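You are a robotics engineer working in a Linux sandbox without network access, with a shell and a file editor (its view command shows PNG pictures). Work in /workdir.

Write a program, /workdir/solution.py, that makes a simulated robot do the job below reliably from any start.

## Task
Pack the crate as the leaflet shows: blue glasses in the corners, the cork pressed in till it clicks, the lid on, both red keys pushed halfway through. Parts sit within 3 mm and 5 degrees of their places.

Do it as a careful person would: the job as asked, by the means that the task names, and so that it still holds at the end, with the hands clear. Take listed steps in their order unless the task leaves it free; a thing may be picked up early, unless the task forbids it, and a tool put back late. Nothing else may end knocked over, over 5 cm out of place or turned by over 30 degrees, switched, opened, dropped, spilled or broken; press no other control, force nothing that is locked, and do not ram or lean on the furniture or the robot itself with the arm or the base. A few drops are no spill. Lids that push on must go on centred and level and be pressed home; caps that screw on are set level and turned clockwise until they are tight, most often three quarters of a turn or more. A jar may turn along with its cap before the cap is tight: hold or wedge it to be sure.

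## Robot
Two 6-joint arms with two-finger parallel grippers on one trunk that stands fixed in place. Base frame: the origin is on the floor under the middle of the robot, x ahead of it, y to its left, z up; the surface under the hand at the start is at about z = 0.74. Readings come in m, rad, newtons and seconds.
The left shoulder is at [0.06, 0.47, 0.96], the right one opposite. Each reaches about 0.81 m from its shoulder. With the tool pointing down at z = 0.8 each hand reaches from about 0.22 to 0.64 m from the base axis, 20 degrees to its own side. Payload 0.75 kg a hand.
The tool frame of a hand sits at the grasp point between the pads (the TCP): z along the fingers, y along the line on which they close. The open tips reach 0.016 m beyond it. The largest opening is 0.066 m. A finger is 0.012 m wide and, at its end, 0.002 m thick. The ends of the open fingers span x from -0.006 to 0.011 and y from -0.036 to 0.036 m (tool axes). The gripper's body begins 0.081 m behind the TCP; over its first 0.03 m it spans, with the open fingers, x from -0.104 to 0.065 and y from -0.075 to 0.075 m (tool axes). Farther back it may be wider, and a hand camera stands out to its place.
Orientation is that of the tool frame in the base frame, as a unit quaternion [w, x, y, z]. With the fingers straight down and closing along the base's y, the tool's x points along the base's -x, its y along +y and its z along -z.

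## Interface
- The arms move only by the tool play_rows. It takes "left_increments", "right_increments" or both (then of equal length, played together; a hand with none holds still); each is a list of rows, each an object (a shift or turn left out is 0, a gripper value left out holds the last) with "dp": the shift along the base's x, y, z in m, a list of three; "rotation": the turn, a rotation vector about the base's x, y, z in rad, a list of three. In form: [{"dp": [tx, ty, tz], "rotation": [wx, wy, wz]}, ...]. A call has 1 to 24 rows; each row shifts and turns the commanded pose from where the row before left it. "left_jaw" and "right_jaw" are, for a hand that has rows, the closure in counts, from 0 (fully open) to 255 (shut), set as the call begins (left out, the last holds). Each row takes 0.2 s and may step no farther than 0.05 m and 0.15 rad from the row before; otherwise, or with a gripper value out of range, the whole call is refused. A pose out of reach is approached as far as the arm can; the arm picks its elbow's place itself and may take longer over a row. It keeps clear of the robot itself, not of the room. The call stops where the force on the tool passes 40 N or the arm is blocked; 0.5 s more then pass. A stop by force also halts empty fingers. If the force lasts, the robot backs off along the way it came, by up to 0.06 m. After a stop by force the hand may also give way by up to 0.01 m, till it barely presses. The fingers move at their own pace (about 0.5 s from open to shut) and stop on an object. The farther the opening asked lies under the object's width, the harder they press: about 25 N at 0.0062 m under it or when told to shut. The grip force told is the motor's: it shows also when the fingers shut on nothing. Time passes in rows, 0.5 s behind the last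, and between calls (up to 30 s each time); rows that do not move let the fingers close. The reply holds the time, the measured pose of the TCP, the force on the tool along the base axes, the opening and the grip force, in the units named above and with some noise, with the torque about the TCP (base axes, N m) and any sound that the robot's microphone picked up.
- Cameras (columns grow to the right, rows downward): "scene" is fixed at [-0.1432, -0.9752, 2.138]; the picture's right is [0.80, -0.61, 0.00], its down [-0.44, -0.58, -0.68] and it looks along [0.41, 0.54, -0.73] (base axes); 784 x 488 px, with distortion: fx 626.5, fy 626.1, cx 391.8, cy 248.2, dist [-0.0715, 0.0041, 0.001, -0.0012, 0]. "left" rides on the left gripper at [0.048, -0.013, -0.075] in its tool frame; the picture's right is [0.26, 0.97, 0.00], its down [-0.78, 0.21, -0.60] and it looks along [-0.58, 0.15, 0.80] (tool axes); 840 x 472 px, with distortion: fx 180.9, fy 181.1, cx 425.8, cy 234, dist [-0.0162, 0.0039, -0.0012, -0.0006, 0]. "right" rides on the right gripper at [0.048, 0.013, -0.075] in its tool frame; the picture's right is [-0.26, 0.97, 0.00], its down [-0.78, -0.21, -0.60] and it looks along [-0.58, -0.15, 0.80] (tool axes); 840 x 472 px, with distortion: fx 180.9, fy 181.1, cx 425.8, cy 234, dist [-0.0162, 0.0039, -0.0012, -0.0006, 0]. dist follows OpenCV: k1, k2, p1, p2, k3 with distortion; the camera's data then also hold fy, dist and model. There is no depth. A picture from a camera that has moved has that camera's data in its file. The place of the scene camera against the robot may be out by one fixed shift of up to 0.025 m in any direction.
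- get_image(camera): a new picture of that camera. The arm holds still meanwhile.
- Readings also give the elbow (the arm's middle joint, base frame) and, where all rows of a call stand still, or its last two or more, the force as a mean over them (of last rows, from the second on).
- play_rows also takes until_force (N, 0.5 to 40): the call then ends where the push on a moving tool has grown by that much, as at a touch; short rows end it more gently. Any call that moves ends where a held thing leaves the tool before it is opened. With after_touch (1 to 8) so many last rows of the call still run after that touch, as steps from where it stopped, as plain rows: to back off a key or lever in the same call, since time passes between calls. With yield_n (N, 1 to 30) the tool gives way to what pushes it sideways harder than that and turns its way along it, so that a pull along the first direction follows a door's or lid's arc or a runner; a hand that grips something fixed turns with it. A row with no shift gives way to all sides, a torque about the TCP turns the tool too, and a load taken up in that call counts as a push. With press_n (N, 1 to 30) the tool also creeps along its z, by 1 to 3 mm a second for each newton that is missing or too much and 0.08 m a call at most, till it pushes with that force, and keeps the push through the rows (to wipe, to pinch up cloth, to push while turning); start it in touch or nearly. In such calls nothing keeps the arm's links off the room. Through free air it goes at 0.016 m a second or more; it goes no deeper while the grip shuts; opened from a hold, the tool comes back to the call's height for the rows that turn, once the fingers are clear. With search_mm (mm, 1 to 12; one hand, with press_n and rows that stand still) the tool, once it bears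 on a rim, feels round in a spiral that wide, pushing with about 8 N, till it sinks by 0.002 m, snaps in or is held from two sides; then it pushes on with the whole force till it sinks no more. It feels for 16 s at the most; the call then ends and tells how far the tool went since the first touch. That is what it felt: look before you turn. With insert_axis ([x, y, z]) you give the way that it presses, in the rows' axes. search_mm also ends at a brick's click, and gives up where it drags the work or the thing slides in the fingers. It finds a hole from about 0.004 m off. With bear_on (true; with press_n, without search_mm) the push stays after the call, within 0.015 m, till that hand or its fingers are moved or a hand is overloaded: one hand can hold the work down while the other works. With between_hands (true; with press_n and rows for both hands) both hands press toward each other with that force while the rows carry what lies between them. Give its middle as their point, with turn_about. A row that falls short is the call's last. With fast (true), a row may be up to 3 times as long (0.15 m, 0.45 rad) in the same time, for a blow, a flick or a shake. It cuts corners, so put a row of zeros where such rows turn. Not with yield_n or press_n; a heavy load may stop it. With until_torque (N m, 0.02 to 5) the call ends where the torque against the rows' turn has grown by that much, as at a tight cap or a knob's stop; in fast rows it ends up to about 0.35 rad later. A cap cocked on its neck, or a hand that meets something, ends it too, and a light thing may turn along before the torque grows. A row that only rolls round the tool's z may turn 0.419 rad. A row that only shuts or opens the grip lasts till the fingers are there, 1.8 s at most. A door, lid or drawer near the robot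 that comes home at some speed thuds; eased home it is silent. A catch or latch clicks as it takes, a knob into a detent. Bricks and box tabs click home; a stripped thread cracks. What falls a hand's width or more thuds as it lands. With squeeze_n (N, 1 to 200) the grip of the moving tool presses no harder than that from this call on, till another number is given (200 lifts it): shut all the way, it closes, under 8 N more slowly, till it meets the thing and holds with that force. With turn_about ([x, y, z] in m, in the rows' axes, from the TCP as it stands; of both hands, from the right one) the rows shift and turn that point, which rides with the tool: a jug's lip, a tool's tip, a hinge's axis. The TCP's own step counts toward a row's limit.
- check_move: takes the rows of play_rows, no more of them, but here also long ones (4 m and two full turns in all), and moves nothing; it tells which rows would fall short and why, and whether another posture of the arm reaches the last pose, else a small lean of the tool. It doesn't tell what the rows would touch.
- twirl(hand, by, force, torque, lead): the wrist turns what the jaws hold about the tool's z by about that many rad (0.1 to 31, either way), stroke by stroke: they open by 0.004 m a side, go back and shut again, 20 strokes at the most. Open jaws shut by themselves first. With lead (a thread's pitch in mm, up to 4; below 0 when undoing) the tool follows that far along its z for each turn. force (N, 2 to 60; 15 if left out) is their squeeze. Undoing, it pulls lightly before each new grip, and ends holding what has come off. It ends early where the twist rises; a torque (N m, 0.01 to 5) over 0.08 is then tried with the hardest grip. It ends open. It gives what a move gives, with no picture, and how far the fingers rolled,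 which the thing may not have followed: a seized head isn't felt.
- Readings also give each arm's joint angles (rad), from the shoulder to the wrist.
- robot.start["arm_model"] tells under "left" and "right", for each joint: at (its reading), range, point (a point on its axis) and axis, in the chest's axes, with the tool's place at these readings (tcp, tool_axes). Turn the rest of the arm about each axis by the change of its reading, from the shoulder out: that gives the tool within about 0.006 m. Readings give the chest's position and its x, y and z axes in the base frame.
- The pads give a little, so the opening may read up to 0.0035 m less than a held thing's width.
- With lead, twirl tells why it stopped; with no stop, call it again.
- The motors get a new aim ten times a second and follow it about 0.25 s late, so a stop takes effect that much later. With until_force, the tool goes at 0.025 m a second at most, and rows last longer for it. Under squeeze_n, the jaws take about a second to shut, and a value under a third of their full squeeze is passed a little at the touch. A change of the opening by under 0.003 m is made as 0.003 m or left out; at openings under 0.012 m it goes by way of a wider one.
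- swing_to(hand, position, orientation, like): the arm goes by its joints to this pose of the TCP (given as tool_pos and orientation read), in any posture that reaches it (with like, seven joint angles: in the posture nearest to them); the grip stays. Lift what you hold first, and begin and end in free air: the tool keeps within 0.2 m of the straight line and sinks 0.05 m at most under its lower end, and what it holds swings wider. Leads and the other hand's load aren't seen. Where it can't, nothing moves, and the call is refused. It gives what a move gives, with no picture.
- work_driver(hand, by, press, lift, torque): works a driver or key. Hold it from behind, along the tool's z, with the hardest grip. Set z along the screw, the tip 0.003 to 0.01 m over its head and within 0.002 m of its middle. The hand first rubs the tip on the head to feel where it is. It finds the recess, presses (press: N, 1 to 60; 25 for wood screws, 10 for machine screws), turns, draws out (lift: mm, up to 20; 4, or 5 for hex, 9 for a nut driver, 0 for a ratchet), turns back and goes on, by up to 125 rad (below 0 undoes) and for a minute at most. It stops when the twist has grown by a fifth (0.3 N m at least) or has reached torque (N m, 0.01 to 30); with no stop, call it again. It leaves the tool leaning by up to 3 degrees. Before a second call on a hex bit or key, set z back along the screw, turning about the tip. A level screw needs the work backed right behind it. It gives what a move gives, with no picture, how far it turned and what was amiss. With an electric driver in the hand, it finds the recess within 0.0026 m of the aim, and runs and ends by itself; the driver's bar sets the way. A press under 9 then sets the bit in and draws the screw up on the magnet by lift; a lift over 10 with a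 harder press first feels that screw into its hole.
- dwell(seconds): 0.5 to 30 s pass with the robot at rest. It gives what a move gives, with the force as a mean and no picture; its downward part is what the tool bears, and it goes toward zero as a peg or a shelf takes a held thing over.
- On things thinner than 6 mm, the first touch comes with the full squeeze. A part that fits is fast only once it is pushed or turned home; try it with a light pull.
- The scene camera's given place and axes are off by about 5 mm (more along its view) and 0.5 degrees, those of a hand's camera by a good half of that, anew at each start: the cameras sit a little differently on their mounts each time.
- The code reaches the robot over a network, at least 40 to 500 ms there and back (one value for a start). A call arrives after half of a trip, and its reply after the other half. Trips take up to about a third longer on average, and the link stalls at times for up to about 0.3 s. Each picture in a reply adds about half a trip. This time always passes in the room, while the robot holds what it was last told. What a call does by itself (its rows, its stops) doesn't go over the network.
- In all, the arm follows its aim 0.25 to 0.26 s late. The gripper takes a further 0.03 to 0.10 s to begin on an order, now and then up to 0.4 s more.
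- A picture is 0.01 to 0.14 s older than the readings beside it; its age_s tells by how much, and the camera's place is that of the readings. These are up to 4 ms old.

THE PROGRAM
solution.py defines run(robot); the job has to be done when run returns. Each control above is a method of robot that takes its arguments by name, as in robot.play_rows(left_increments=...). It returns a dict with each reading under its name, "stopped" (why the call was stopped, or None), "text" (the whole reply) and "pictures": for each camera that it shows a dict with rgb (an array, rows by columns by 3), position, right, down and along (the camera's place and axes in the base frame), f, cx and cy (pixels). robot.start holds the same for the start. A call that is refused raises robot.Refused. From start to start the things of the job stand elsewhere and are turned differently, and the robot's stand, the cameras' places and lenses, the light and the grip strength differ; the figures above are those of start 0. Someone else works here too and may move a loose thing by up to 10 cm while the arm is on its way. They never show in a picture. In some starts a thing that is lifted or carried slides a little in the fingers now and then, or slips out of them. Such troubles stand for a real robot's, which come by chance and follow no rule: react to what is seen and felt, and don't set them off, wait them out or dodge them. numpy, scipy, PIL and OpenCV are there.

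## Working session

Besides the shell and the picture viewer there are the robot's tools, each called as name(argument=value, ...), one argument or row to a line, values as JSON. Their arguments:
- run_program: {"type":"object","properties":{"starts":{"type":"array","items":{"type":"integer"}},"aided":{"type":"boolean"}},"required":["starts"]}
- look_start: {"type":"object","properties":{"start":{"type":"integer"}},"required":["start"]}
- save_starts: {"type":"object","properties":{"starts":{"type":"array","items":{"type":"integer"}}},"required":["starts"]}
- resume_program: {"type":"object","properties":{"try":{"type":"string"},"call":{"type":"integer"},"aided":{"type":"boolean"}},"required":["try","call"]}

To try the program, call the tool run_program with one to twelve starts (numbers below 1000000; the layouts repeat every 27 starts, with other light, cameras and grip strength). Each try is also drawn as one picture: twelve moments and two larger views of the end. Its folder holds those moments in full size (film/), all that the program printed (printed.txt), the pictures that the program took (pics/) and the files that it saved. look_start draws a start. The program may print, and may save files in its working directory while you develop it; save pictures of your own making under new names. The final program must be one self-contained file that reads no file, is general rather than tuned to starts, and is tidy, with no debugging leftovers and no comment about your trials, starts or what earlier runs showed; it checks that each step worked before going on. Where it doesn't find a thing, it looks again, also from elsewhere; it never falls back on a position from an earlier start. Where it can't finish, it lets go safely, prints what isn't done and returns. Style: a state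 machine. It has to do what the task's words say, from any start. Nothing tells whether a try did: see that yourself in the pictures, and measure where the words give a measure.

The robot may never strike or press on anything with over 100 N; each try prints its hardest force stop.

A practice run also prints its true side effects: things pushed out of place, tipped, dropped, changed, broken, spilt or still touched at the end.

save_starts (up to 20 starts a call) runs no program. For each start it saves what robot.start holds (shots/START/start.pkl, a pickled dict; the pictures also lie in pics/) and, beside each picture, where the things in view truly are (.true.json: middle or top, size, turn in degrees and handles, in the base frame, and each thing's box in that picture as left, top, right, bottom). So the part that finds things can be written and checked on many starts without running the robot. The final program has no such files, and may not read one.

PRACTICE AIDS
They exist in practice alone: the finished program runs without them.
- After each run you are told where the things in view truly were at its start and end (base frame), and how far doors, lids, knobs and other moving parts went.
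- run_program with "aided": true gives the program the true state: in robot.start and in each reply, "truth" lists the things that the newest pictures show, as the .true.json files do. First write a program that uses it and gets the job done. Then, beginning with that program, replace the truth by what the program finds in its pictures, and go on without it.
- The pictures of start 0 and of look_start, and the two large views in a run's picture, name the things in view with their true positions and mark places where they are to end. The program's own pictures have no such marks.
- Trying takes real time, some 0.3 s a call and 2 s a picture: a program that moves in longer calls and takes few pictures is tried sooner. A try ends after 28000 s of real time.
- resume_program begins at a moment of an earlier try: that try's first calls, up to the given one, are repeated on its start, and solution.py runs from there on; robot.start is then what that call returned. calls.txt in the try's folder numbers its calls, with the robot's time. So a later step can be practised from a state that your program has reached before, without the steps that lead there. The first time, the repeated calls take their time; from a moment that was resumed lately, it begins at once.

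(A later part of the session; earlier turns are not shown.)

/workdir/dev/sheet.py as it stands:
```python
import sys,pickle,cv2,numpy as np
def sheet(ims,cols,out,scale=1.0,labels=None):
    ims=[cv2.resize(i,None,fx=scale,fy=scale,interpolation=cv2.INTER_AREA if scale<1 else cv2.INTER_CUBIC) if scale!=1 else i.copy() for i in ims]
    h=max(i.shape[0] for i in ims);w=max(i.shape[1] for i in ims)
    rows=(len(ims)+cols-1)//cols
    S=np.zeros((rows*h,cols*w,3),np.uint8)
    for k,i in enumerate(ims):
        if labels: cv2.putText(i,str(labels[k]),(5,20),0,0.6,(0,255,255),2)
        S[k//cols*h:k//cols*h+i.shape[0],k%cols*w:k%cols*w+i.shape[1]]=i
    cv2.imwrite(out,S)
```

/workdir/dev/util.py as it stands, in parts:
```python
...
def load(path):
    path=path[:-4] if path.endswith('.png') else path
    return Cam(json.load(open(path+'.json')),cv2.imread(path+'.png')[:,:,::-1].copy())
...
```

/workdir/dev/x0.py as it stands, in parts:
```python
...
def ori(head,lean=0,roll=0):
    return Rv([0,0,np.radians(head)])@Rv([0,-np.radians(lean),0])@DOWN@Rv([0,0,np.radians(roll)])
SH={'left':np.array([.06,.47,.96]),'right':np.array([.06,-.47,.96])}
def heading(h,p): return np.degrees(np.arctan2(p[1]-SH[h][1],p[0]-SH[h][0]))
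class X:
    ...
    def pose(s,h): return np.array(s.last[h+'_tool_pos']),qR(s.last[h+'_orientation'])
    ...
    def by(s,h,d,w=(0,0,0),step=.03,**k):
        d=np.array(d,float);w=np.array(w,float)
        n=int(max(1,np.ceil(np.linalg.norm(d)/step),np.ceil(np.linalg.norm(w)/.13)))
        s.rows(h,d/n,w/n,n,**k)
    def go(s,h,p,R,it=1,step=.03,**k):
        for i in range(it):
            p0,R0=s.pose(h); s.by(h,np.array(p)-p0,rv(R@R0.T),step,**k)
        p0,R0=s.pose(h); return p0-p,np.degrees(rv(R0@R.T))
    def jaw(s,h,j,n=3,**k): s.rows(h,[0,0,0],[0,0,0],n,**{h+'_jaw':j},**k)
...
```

View /workdir/v/a.png

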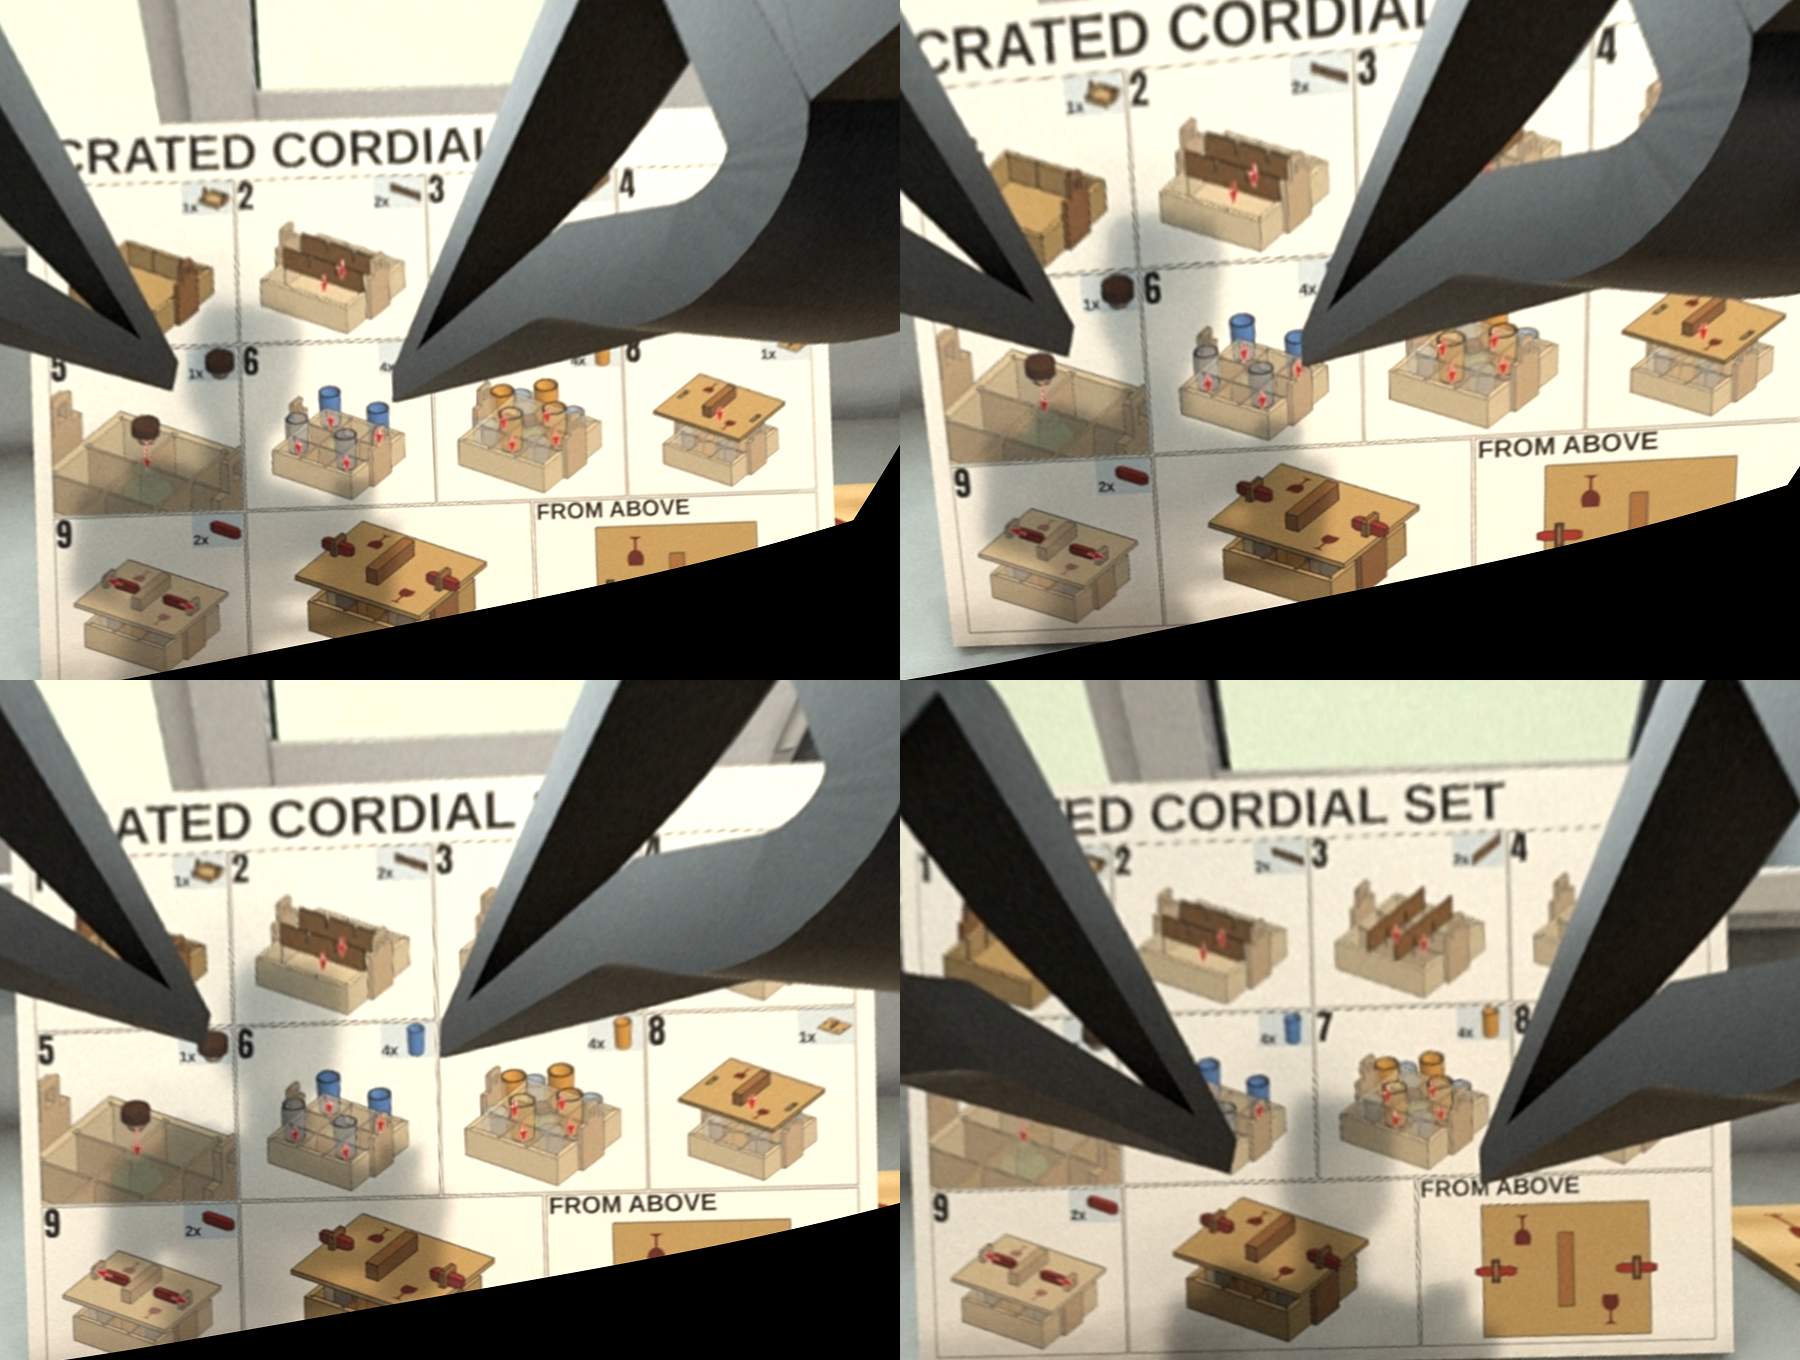

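View /workdir/v/b.png

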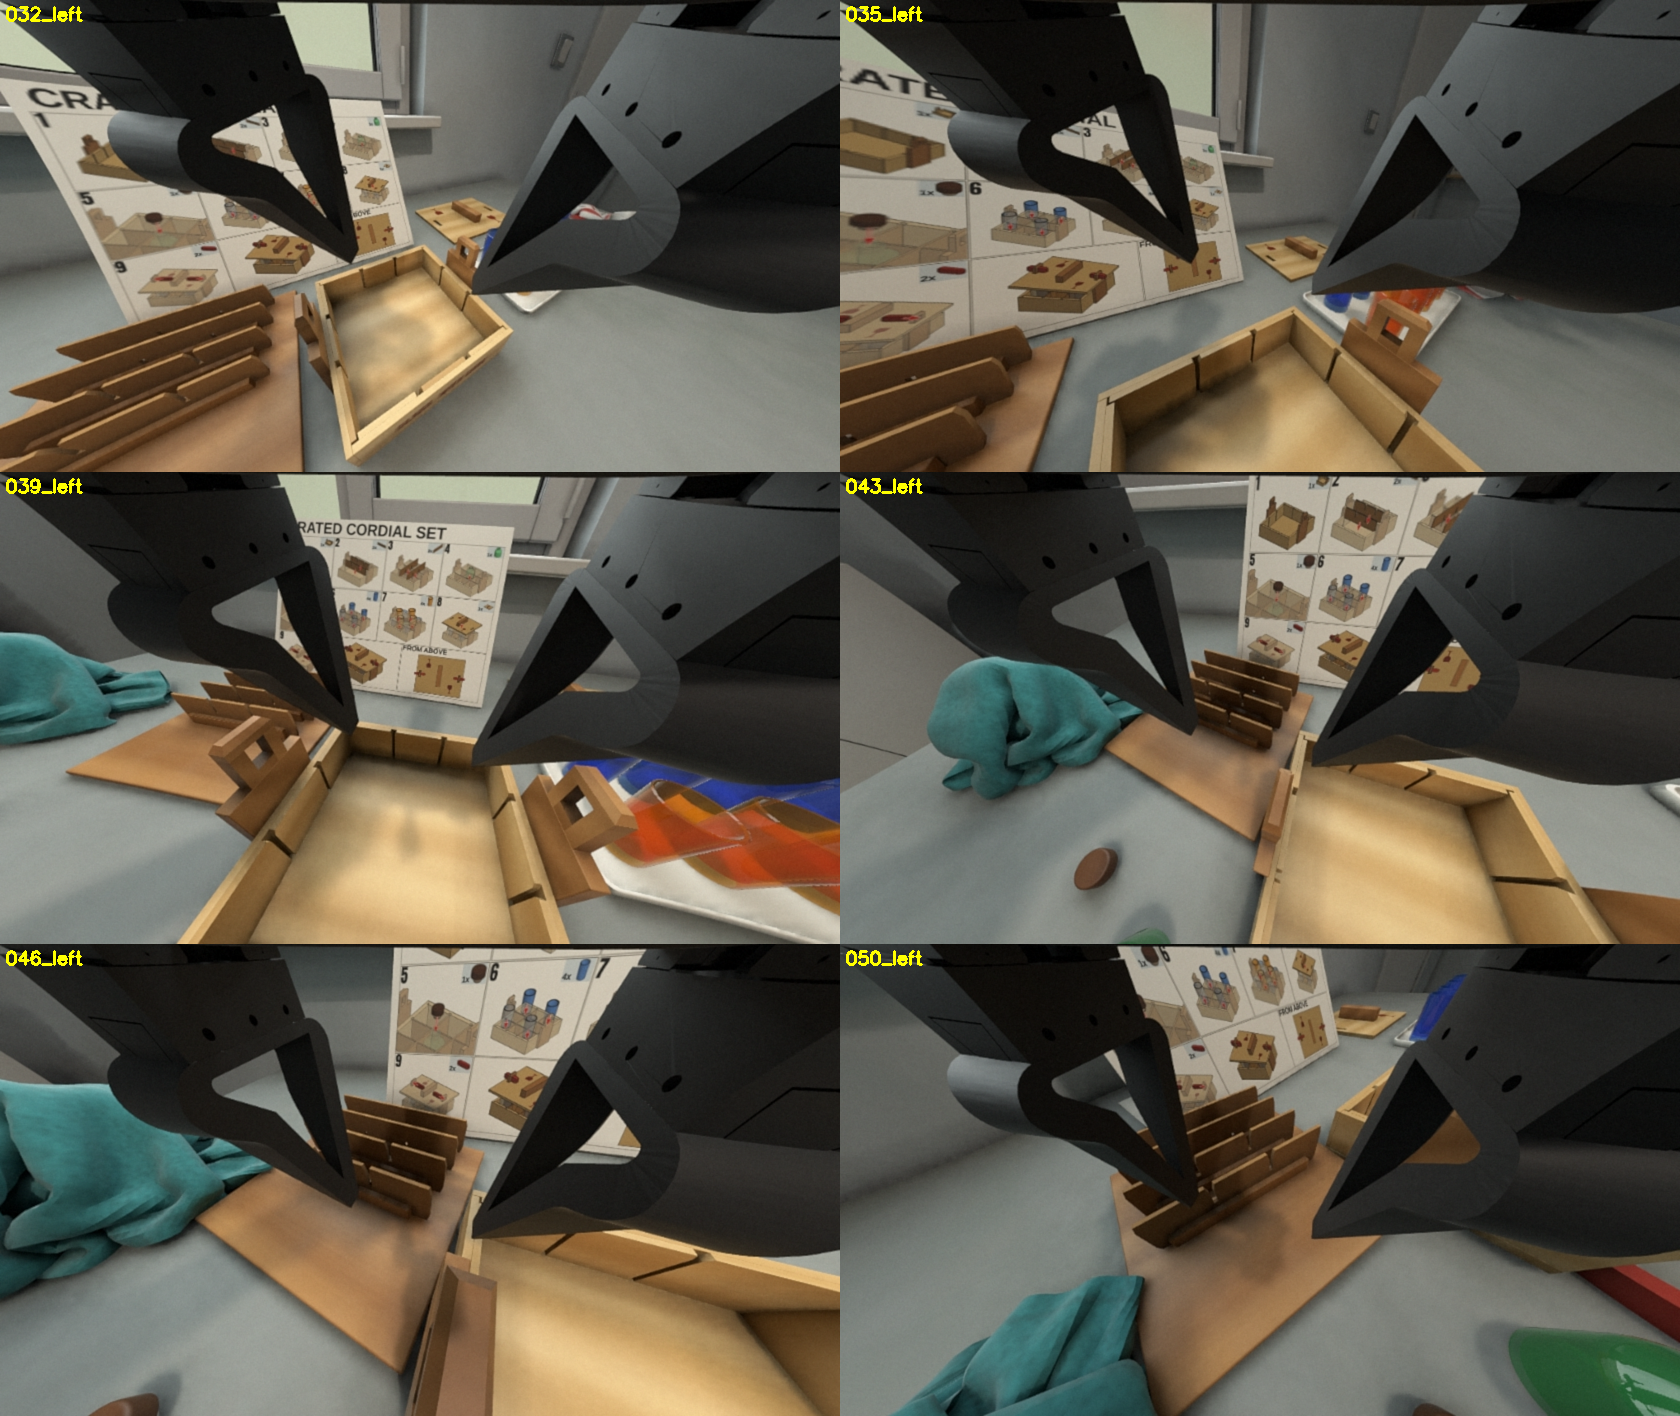

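View /workdir/v/c.png

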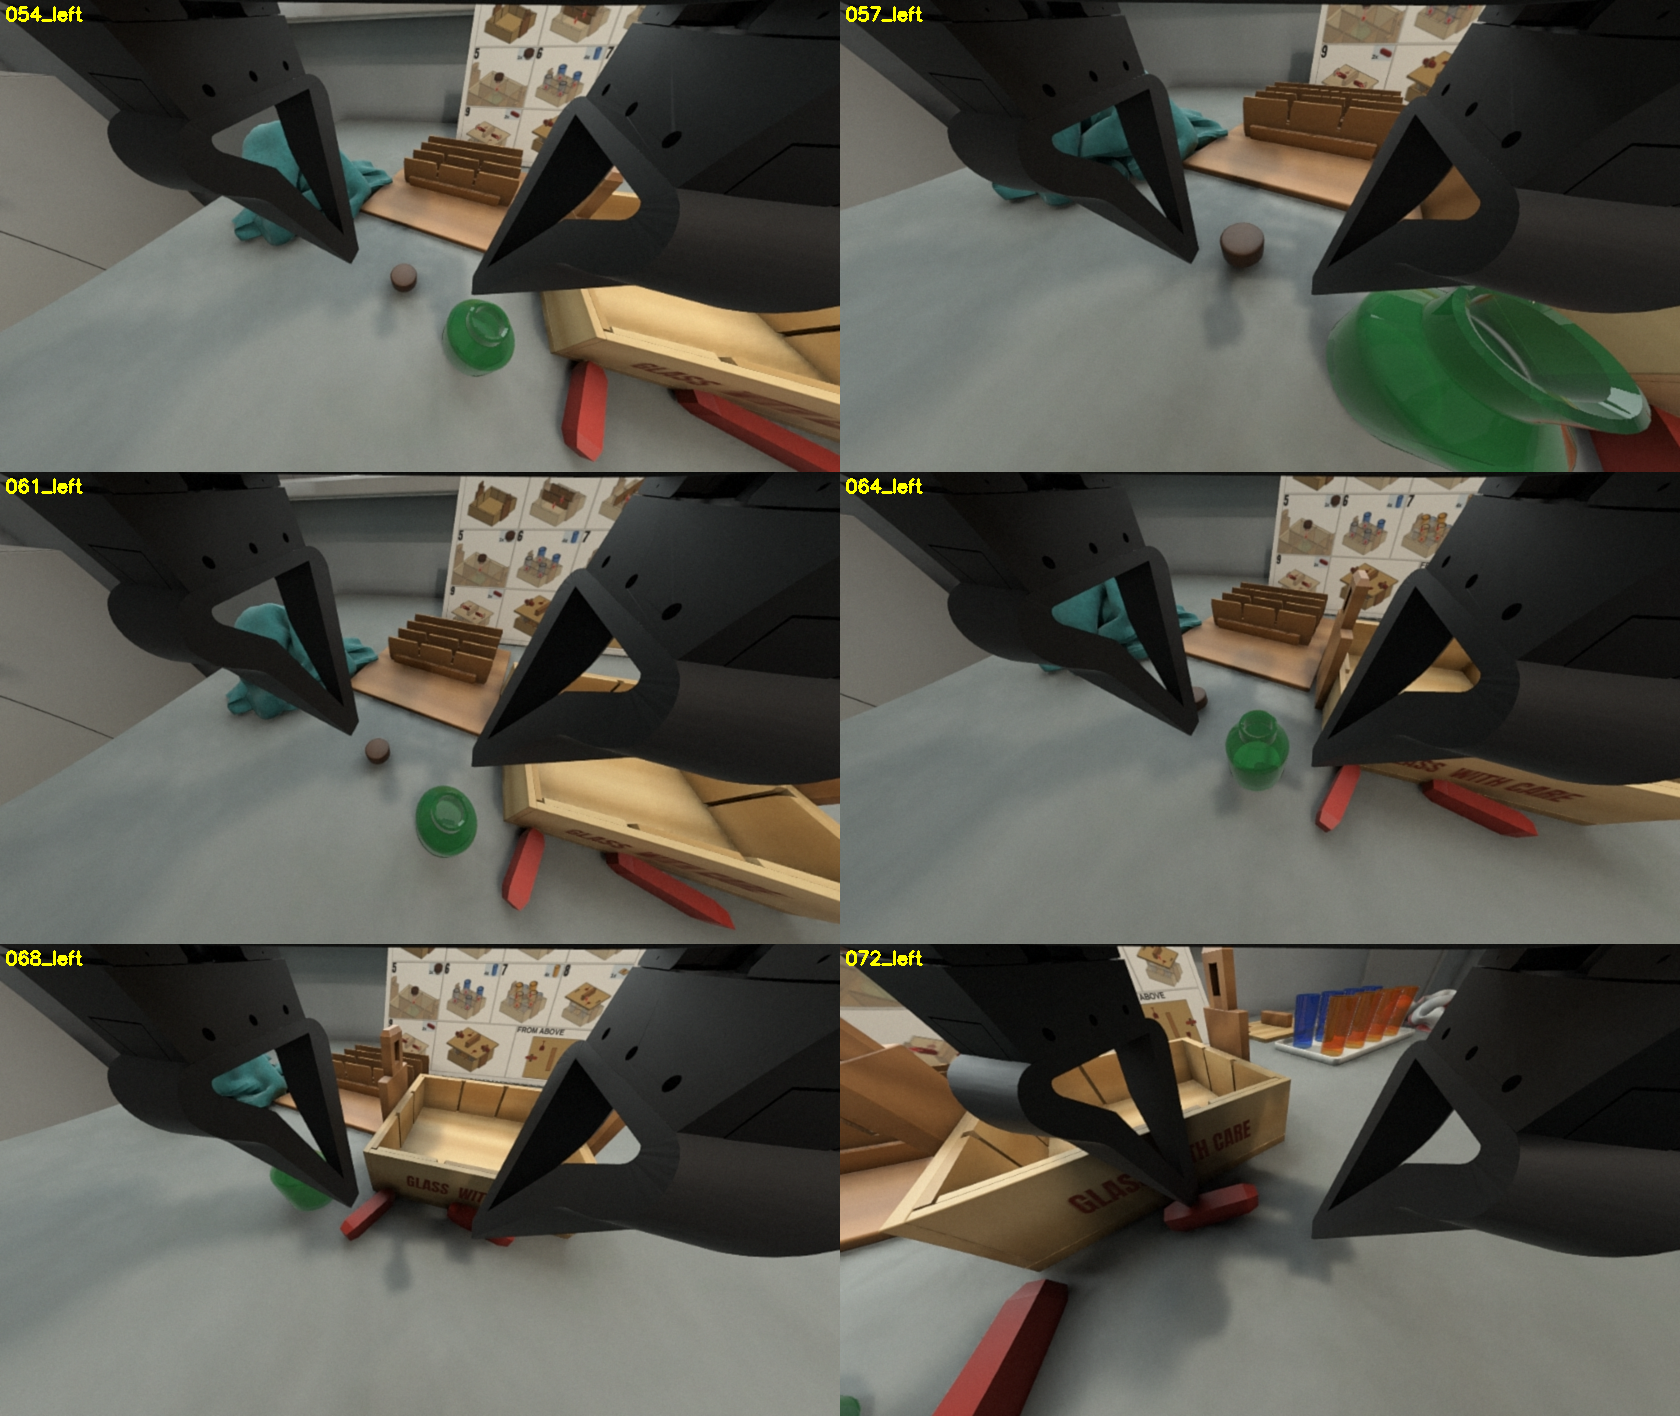

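View /workdir/v/d.png

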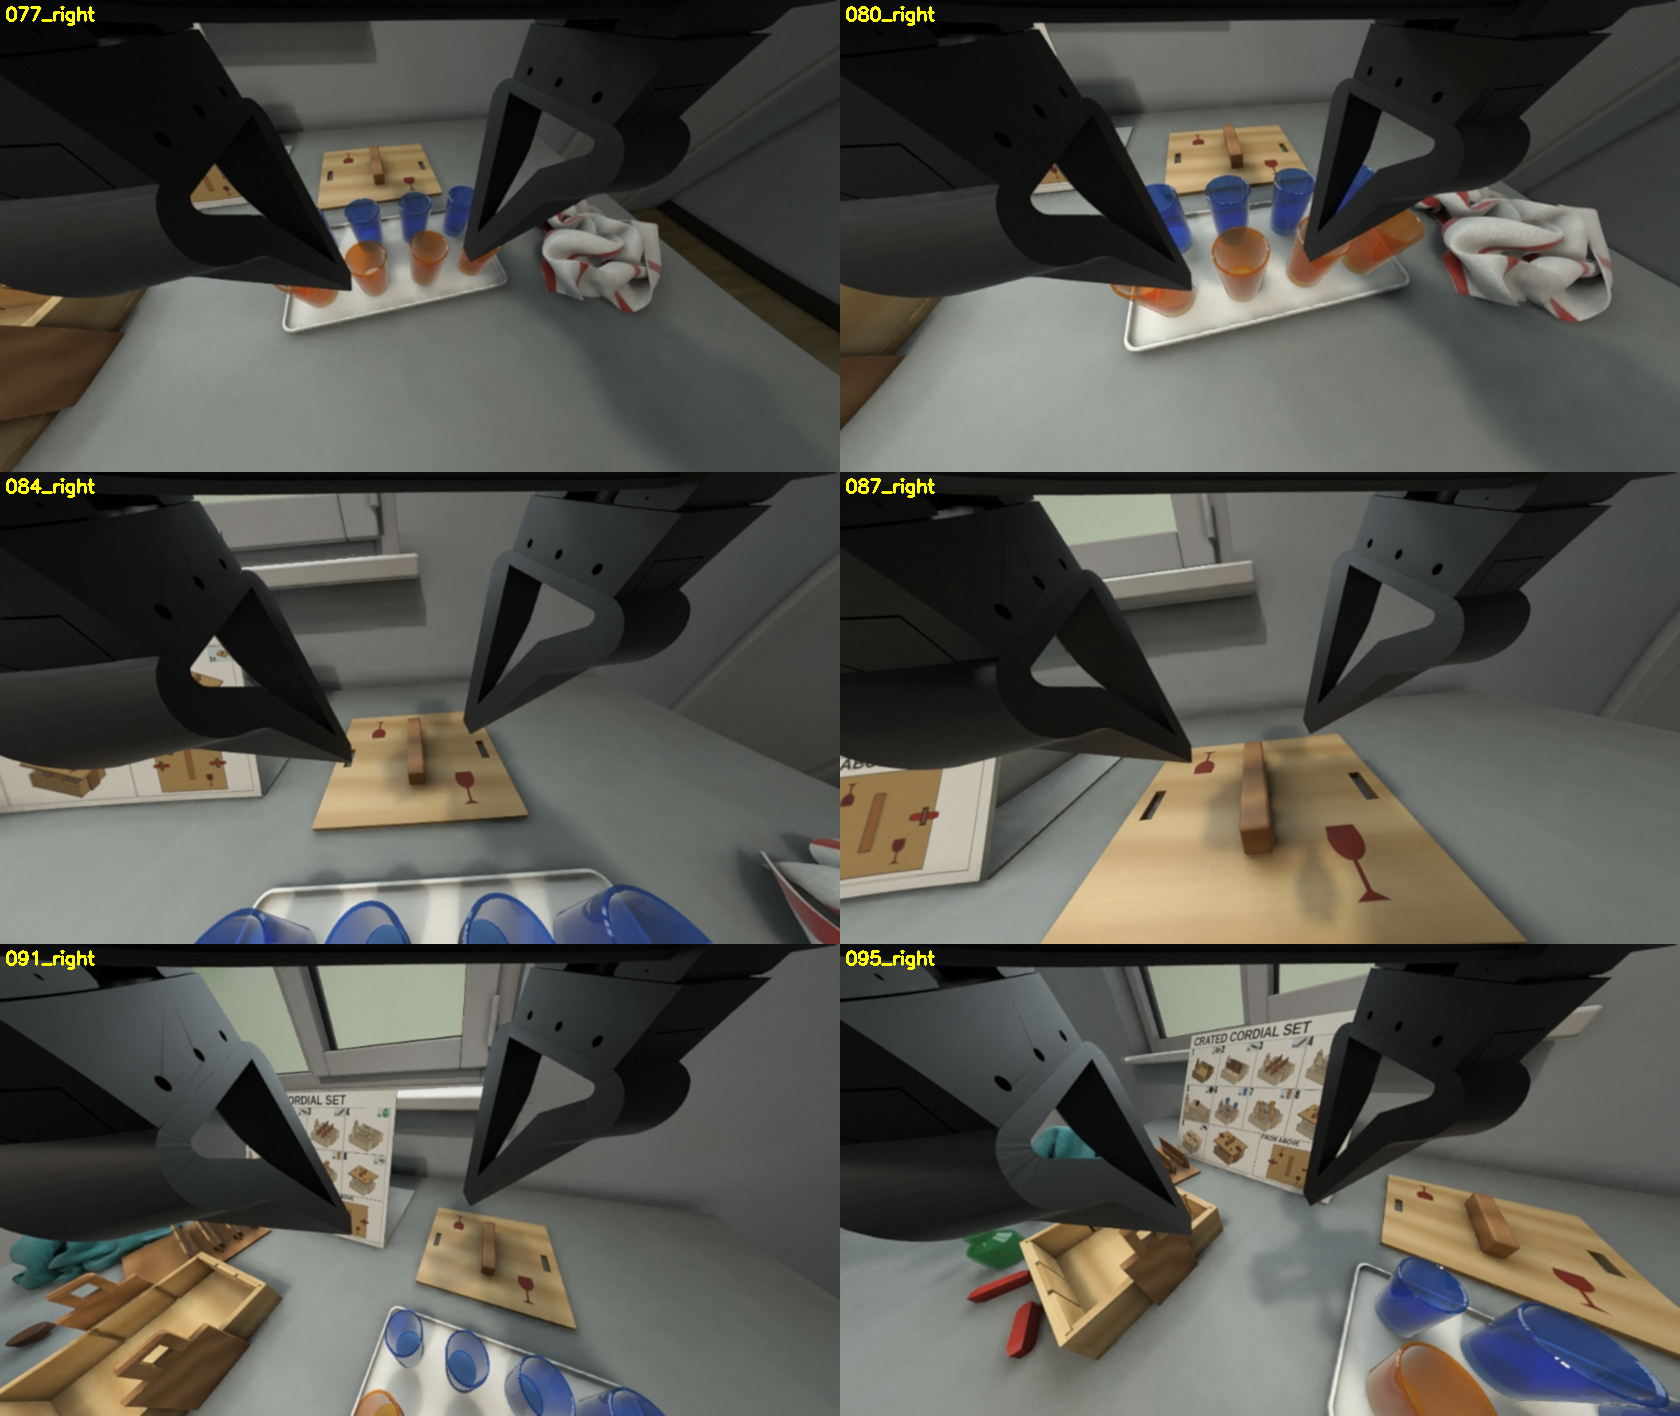

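```bash
cd /workdir
cat >> dev/x0.py <<'E'
L1,A1,L2,L3=0.30594,0.19740,0.3,0.1997
def Rz(a): c,s=np.cos(a),np.sin(a); return np.array([[c,-s,0],[s,c,0],[0,0,1.]])
def Ry(a): c,s=np.cos(a),np.sin(a); return np.array([[c,0,s],[0,1.,0],[-s,0,c]])
def fk(h,a):
    B=Rz(a[0]); F=B@Ry(a[1]+a[2]); R=F@Rz(a[3])@Ry(a[4])@Rz(a[5])
    return SH[h]+L1*(B@Ry(a[1]+A1))[:,2]+L2*F[:,2]+L3*R[:,2],R
def ik(h,p,R,lim=0.6059):
    w=np.array(p)-L3*R[:,2]-SH[h]; d=np.linalg.norm(w)
    if d>lim: return None
    ps=np.arctan2(w[1],w[0]); e=np.arctan2(np.hypot(w[0],w[1]),w[2])
    q2=e-np.arccos(np.clip((L1**2+d*d-L2**2)/(2*L1*d),-1,1))-A1
    f=e+np.arccos(np.clip((L2**2+d*d-L1**2)/(2*L2*d),-1,1))
    M=(Rz(ps)@Ry(f)).T@R
    return np.array([ps,q2,f-q2,np.arctan2(M[1,2],M[0,2]),np.arccos(np.clip(M[2,2],-1,1)),np.arctan2(M[2,1],-M[2,0])])
def lowest(p,R):
    pts=np.array([[0,.036,.016],[0,-.036,.016],[.07,.075,-.081],[.07,-.075,-.081],[-.104,.075,-.081],[-.104,-.075,-.081],[.06,0,-.06]])
    return (p+pts@R.T)[:,2].min()
def lookat(T,R,d,fwd=0.15):
    v=np.array([-fwd,0,1.]); v/=np.linalg.norm(v)
    return np.array(T)-R@(np.array([.048,0,-.075])+d*v)
E
cat > solution.py <<'E'
import sys,pickle; sys.path.insert(0,'/workdir/dev')
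from x0 import *
def run(robot):
    t0=time.time(); print('wall',t0)
    x=X(robot); T={t['name']:t for t in robot.start['truth']}; C=np.array(T['plywood crate']['centre']); C[2]=.78
    rng=np.random.default_rng(1); log=[]
    home={'left':[.3,.4,1.02],'right':[.3,-.4,1.02]}
    for h in home: x.go(h,home[h],ori(0))
    for h in home:
        n=0; prev=None
        for j in (0,128,255,0):
            x.jaw(h,j); r=robot.get_image(camera=h); log.append((h,'jaw',x.last,r['pictures'][h]))
        while n<12:
            hd=heading(h,C)+rng.uniform(-35,35); ln=rng.uniform(0,35); R=ori(hd,ln,rng.uniform(-70,70))
            p=lookat(C,R,rng.uniform(.2,.36),rng.uniform(.0,.4)); a=ik(h,p,R,.595)
            if a is None or lowest(p,R)<.895 or a[4]<.4 or abs(a[5])>2.5: continue
            x.go(h,p,R); r=robot.get_image(camera=h); log.append((h,'crate',x.last,r['pictures'][h])); n+=1
        x.go(h,home[h],ori(0))
    print('wall',time.time(),time.time()-t0)
    h='left'; steps=[]
    x.go(h,[.36,.05,.93],ori(-57,5))
    for ax in range(3):
        for sg in (1,-1):
            for k in range(6):
                d=np.zeros(3); d[ax]=sg*.001; p0=x.pose(h)[0]; x.by(h,d); steps.append(np.round((x.pose(h)[0]-p0)*1000,1).tolist())
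            print(ax,sg,steps[-6:])
    print('wall',time.time(),time.time()-t0,x.last['time'])
    pickle.dump((robot.start['truth'],log),open('log.pkl','wb'))
E
```

```text
(no output)
```

run_program(
  starts=[6,1,13],
  aided=true,
)

```text
start 6: the program ran to its end; ended at 148 s after 105 calls; force stops 0; side effects: none; picture: runs/006_start6/film.png
truly, at the start (base frame, m): plywood crate middle [0.559, 0.023, 0.798], turned -89.0 degrees; crate lid middle [0.762, -0.274, 0.757], turned -90.0 degrees; card divider middle [0.578, 0.26, 0.769], turned -90.0 degrees; card divider middle [0.612, 0.26, 0.769], turned -90.0 degrees; card divider middle [0.646, 0.26, 0.769], turned -90.0 degrees; card divider middle [0.68, 0.26, 0.769], turned -90.0 degrees; green flask middle [0.393, 0.305, 0.769], turned 68.0 degrees; red lid key middle [0.386, 0.128, 0.748], turned 34.0 degrees; red lid key middle [0.369, 0.231, 0.748], turned 152.0 degrees; blue cordial glass middle [0.588, -0.181, 0.779], turned 90.0 degrees; blue cordial glass middle [0.588, -0.247, 0.779], turned 90.0 degrees; blue cordial glass middle [0.588, -0.313, 0.779], turned 90.0 degrees; blue cordial glass middle [0.588, -0.379, 0.779], turned 90.0 degrees; orange cordial glass middle [0.522, -0.181, 0.779], turned 90.0 degrees; orange cordial glass middle [0.522, -0.247, 0.779], turned 90.0 degrees; orange cordial glass middle [0.522, -0.313, 0.779], turned 90.0 degrees
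truly, at the end (base frame, m): plywood crate middle [0.559, 0.023, 0.798], turned -89.0 degrees; crate lid middle [0.762, -0.274, 0.757], turned -90.0 degrees; card divider middle [0.578, 0.26, 0.769], turned -90.0 degrees; card divider middle [0.612, 0.26, 0.769], turned -90.0 degrees; card divider middle [0.646, 0.26, 0.769], turned -90.0 degrees; card divider middle [0.68, 0.26, 0.769], turned -90.0 degrees; green flask middle [0.393, 0.305, 0.769], turned 68.0 degrees; red lid key middle [0.386, 0.128, 0.748], turned 34.0 degrees; red lid key middle [0.369, 0.231, 0.748], turned 152.0 degrees; blue cordial glass middle [0.588, -0.181, 0.779], turned 90.0 degrees; blue cordial glass middle [0.588, -0.247, 0.779], turned 90.0 degrees; blue cordial glass middle [0.588, -0.313, 0.779], turned 90.0 degrees; blue cordial glass middle [0.588, -0.379, 0.779], turned 90.0 degrees; orange cordial glass middle [0.522, -0.181, 0.779], turned 90.0 degrees; orange cordial glass middle [0.522, -0.247, 0.779], turned 90.0 degrees; orange cordial glass middle [0.522, -0.313, 0.779], turned 90.0 degrees
wall 1798399442.5600233
wall 1798399612.7502518 170.19022870063782
0 1 [[0.6, -1.1, 0.0], [0.0, -0.2, 0.2], [0.3, -0.8, -1.7], [0.1, -0.2, 0.2], [1.0, -1.0, 0.7], [0.8, 0.2, 0.3]]
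0 -1 [[0.2, -0.1, 0.0], [0.0, 0.1, -0.1], [-0.2, -0.1, -0.2], [-0.8, 0.5, -1.1], [-1.0, -0.2, -0.7], [-1.4, -0.1, -2.2]]
1 1 [[-0.7, 0.5, -2.3], [-0.4, 0.6, -1.2], [-0.7, 0.8, -1.4], [0.0, 1.9, -2.8], [-0.2, 0.9, -1.2], [-0.5, 1.0, -1.2]]
1 -1 [[0.0, 0.1, 0.0], [0.1, 0.0, 0.2], [0.3, -0.3, 0.6], [0.1, -0.2, 0.4], [0.5, -0.8, 1.8], [0.6, -0.9, 1.9]]
2 1 [[-0.4, -0.9, 1.4], [0.1, -0.2, 0.4], [0.0, -0.1, 1.2], [-0.2, -0.4, 1.2], [0.0, 0.0, 0.4], [0.1, 0.0, 0.9]]
2 -1 [[0.1, -0.1, 0.4], [-0.1, -0.1, 0.0], [0.2, -0.3, 0.2], [0.2, -0.5, 0.2], [0.8, -0.6, 0.0], [-0.1, -0.1, -0.2]]
wall 1798399660.1715364 217.61151313781738 147.3

start 1: the program ran to its end; ended at 118 s after 105 calls; force stops 0; side effects: none; picture: runs/006_start1/film.png
truly, at the start (base frame, m): plywood crate middle [0.471, 0.06, 0.798], turned -79.0 degrees; crate lid middle [0.709, -0.223, 0.757], turned -80.0 degrees; card divider middle [0.528, 0.31, 0.769], turned -90.0 degrees; card divider middle [0.562, 0.31, 0.769], turned -90.0 degrees; card divider middle [0.596, 0.31, 0.769], turned -90.0 degrees; card divider middle [0.63, 0.31, 0.769], turned -90.0 degrees; green flask middle [0.421, 0.405, 0.774], turned 63.0 degrees; red lid key middle [0.304, 0.257, 0.748], turned 118.0 degrees; red lid key middle [0.384, 0.208, 0.748], turned 166.0 degrees; blue cordial glass middle [0.529, -0.118, 0.779], turned 93.0 degrees; blue cordial glass middle [0.532, -0.184, 0.779], turned 93.0 degrees; blue cordial glass middle [0.536, -0.25, 0.779], turned 93.0 degrees; blue cordial glass middle [0.539, -0.316, 0.779], turned 93.0 degrees; orange cordial glass middle [0.463, -0.121, 0.779], turned 93.0 degrees; orange cordial glass middle [0.466, -0.187, 0.779], turned 93.0 degrees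; orange cordial glass middle [0.47, -0.253, 0.779], turned 93.0 degrees
truly, at the end (base frame, m): plywood crate middle [0.471, 0.06, 0.798], turned -79.0 degrees; crate lid middle [0.709, -0.223, 0.757], turned -80.0 degrees; card divider middle [0.528, 0.31, 0.769], turned -90.0 degrees; card divider middle [0.562, 0.31, 0.769], turned -90.0 degrees; card divider middle [0.596, 0.31, 0.769], turned -90.0 degrees; card divider middle [0.63, 0.31, 0.769], turned -90.0 degrees; green flask middle [0.421, 0.405, 0.774], turned 63.0 degrees; red lid key middle [0.304, 0.257, 0.748], turned 118.0 degrees; red lid key middle [0.384, 0.208, 0.748], turned 166.0 degrees; blue cordial glass middle [0.529, -0.118, 0.779], turned 93.0 degrees; blue cordial glass middle [0.532, -0.184, 0.779], turned 93.0 degrees; blue cordial glass middle [0.536, -0.25, 0.779], turned 93.0 degrees; blue cordial glass middle [0.539, -0.316, 0.779], turned 93.0 degrees; orange cordial glass middle [0.463, -0.121, 0.779], turned 93.0 degrees; orange cordial glass middle [0.466, -0.187, 0.779], turned 93.0 degrees; orange cordial glass middle [0.47, -0.253, 0.779], turned 93.0 degrees
wall 1798399449.4383636
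wall 1798399604.6157956 155.17743229866028
0 1 [[0.1, -1.7, 0.1], [0.6, -0.9, 0.3], [0.1, -0.2, 0.1], [0.2, -0.2, 0.3], [1.0, 0.7, -0.7], [1.8, -1.0, 0.2]]
0 -1 [[0.2, -0.1, 0.1], [0.0, -0.1, 0.0], [0.0, 0.0, 0.0], [-0.2, -0.1, -0.2], [-1.1, -0.4, -0.4], [-1.0, 0.7, -2.2]]
1 1 [[-0.5, 0.5, -0.8], [-0.7, 1.1, -2.6], [-0.1, 0.4, -0.7], [-0.7, 0.8, -1.5], [-0.3, 0.9, -1.2], [0.1, 1.5, -2.1]]
1 -1 [[0.2, 0.3, -0.1], [-0.1, 0.0, 0.2], [-0.5, 0.0, 0.6], [0.1, -1.3, 1.5], [0.1, -1.6, 1.9], [-0.4, -0.7, 0.6]]
2 1 [[-0.1, -0.2, 0.3], [-0.3, 0.4, 0.2], [0.6, -0.6, 1.8], [-0.1, 0.0, 0.2], [-0.2, 0.3, 0.3], [0.0, 0.3, 0.4]]
2 -1 [[0.0, -0.1, 0.3], [0.1, -0.1, 0.2], [0.3, -0.7, 0.2], [0.1, -0.1, 0.1], [0.6, -0.8, 0.0], [0.0, -0.1, -0.1]]
wall 1798399645.9313602 196.49299693107605 117.8

start 13: the program ran to its end; ended at 144 s after 105 calls; force stops 0; side effects: none; picture: runs/006_start13/film.png
truly, at the start (base frame, m): plywood crate middle [0.54, 0.0, 0.798], turned -90.0 degrees; crate lid middle [0.746, -0.294, 0.757], turned -91.0 degrees; card divider middle [0.571, 0.259, 0.769], turned -91.0 degrees; card divider middle [0.605, 0.258, 0.769], turned -91.0 degrees; card divider middle [0.639, 0.258, 0.769], turned -91.0 degrees; card divider middle [0.673, 0.257, 0.769], turned -91.0 degrees; green flask middle [0.487, 0.39, 0.773], turned 133.0 degrees; red lid key middle [0.663, 0.083, 0.748], turned 72.0 degrees; red lid key middle [0.378, 0.118, 0.748], turned 110.0 degrees; blue cordial glass middle [0.585, -0.175, 0.779], turned 90.0 degrees; blue cordial glass middle [0.586, -0.241, 0.779], turned 90.0 degrees; blue cordial glass middle [0.586, -0.307, 0.779], turned 90.0 degrees; blue cordial glass middle [0.587, -0.373, 0.779],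 turned 90.0 degrees; orange cordial glass middle [0.519, -0.175, 0.779], turned 90.0 degrees; orange cordial glass middle [0.52, -0.241, 0.779], turned 90.0 degrees; orange cordial glass middle [0.52, -0.307, 0.779], turned 90.0 degrees
truly, at the end (base frame, m): plywood crate middle [0.54, 0.0, 0.798], turned -90.0 degrees; crate lid middle [0.746, -0.294, 0.757], turned -91.0 degrees; card divider middle [0.571, 0.259, 0.769], turned -91.0 degrees; card divider middle [0.605, 0.258, 0.769], turned -91.0 degrees; card divider middle [0.639, 0.258, 0.769], turned -91.0 degrees; card divider middle [0.673, 0.257, 0.769], turned -91.0 degrees; green flask middle [0.487, 0.39, 0.773], turned 133.0 degrees; red lid key middle [0.663, 0.083, 0.748], turned 72.0 degrees; red lid key middle [0.378, 0.118, 0.748], turned 110.0 degrees; blue cordial glass middle [0.585, -0.175, 0.779], turned 90.0 degrees; blue cordial glass middle [0.586, -0.241, 0.779], turned 90.0 degrees; blue cordial glass middle [0.586, -0.307, 0.779], turned 90.0 degrees; blue cordial glass middle [0.587, -0.373, 0.779], turned 90.0 degrees; orange cordial glass middle [0.519, -0.175, 0.779], turned 90.0 degrees; orange cordial glass middle [0.52, -0.241, 0.779], turned 90.0 degrees; orange cordial glass middle [0.52, -0.307, 0.779], turned 90.0 degrees
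wall 1798399447.9552648
wall 1798399616.2474494 168.2921848297119
0 1 [[0.9, -1.4, 0.5], [0.2, -0.5, 0.4], [0.7, -1.3, 0.2], [0.1, -0.1, 0.3], [0.7, -0.1, 0.5], [1.2, 0.0, -0.9]]
0 -1 [[0.3, 0.0, 0.0], [0.0, 0.1, -0.1], [-0.1, 0.0, -0.2], [-1.1, -0.3, -0.6], [-1.7, -0.4, -1.0], [-0.8, 0.8, -1.0]]
1 1 [[-0.2, 0.1, -0.2], [-0.8, 1.0, -1.9], [-1.2, 1.3, -2.3], [-0.3, 0.6, -1.3], [0.0, 0.2, 0.0], [-0.1, 1.2, -1.9]]
1 -1 [[0.0, 0.1, 0.0], [0.2, 0.0, 0.2], [0.0, -0.2, 0.6], [1.0, -1.1, 1.7], [0.1, -0.2, 0.3], [-0.2, -1.1, 0.9]]
2 1 [[0.4, -0.8, 2.1], [-0.1, 0.3, 0.6], [0.5, -1.1, 2.0], [-0.1, 0.1, 0.3], [-0.2, 0.2, 0.2], [0.0, -0.2, 0.3]]
2 -1 [[0.1, -0.1, 0.2], [0.1, 0.0, 0.2], [0.0, -0.1, 0.1], [0.0, -0.1, 0.1], [0.1, -0.1, -0.2], [0.0, -0.2, -0.4]]
wall 1798399664.1962001 216.24093556404114 144.2
```

```bash
cd /workdir; python3 - <<'E'
import sys; sys.path.insert(0,'dev')
from sheet import *
from util import *
T,L=pickle.load(open('runs/006_start6/log.pkl','rb'))
ims=[cv2.convertScaleAbs((255*(l[3]['rgb'][:,:,::-1]/255.)**.6).astype(np.uint8)) for l in L]
print([l[2]['left_grip_width'] for l in L[:4]])
sheet([ims[1],ims[2],ims[4],ims[6],ims[8],ims[11]],2,'v/a.png',1.0)
i=ims[0].copy(); i=cv2.resize(i,None,fx=2.2,fy=2.2,interpolation=cv2.INTER_CUBIC)
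cv2.imwrite('v/b.png',i)
E
```

```text
[0.066, 0.0329, 0.0, 0.066]
```

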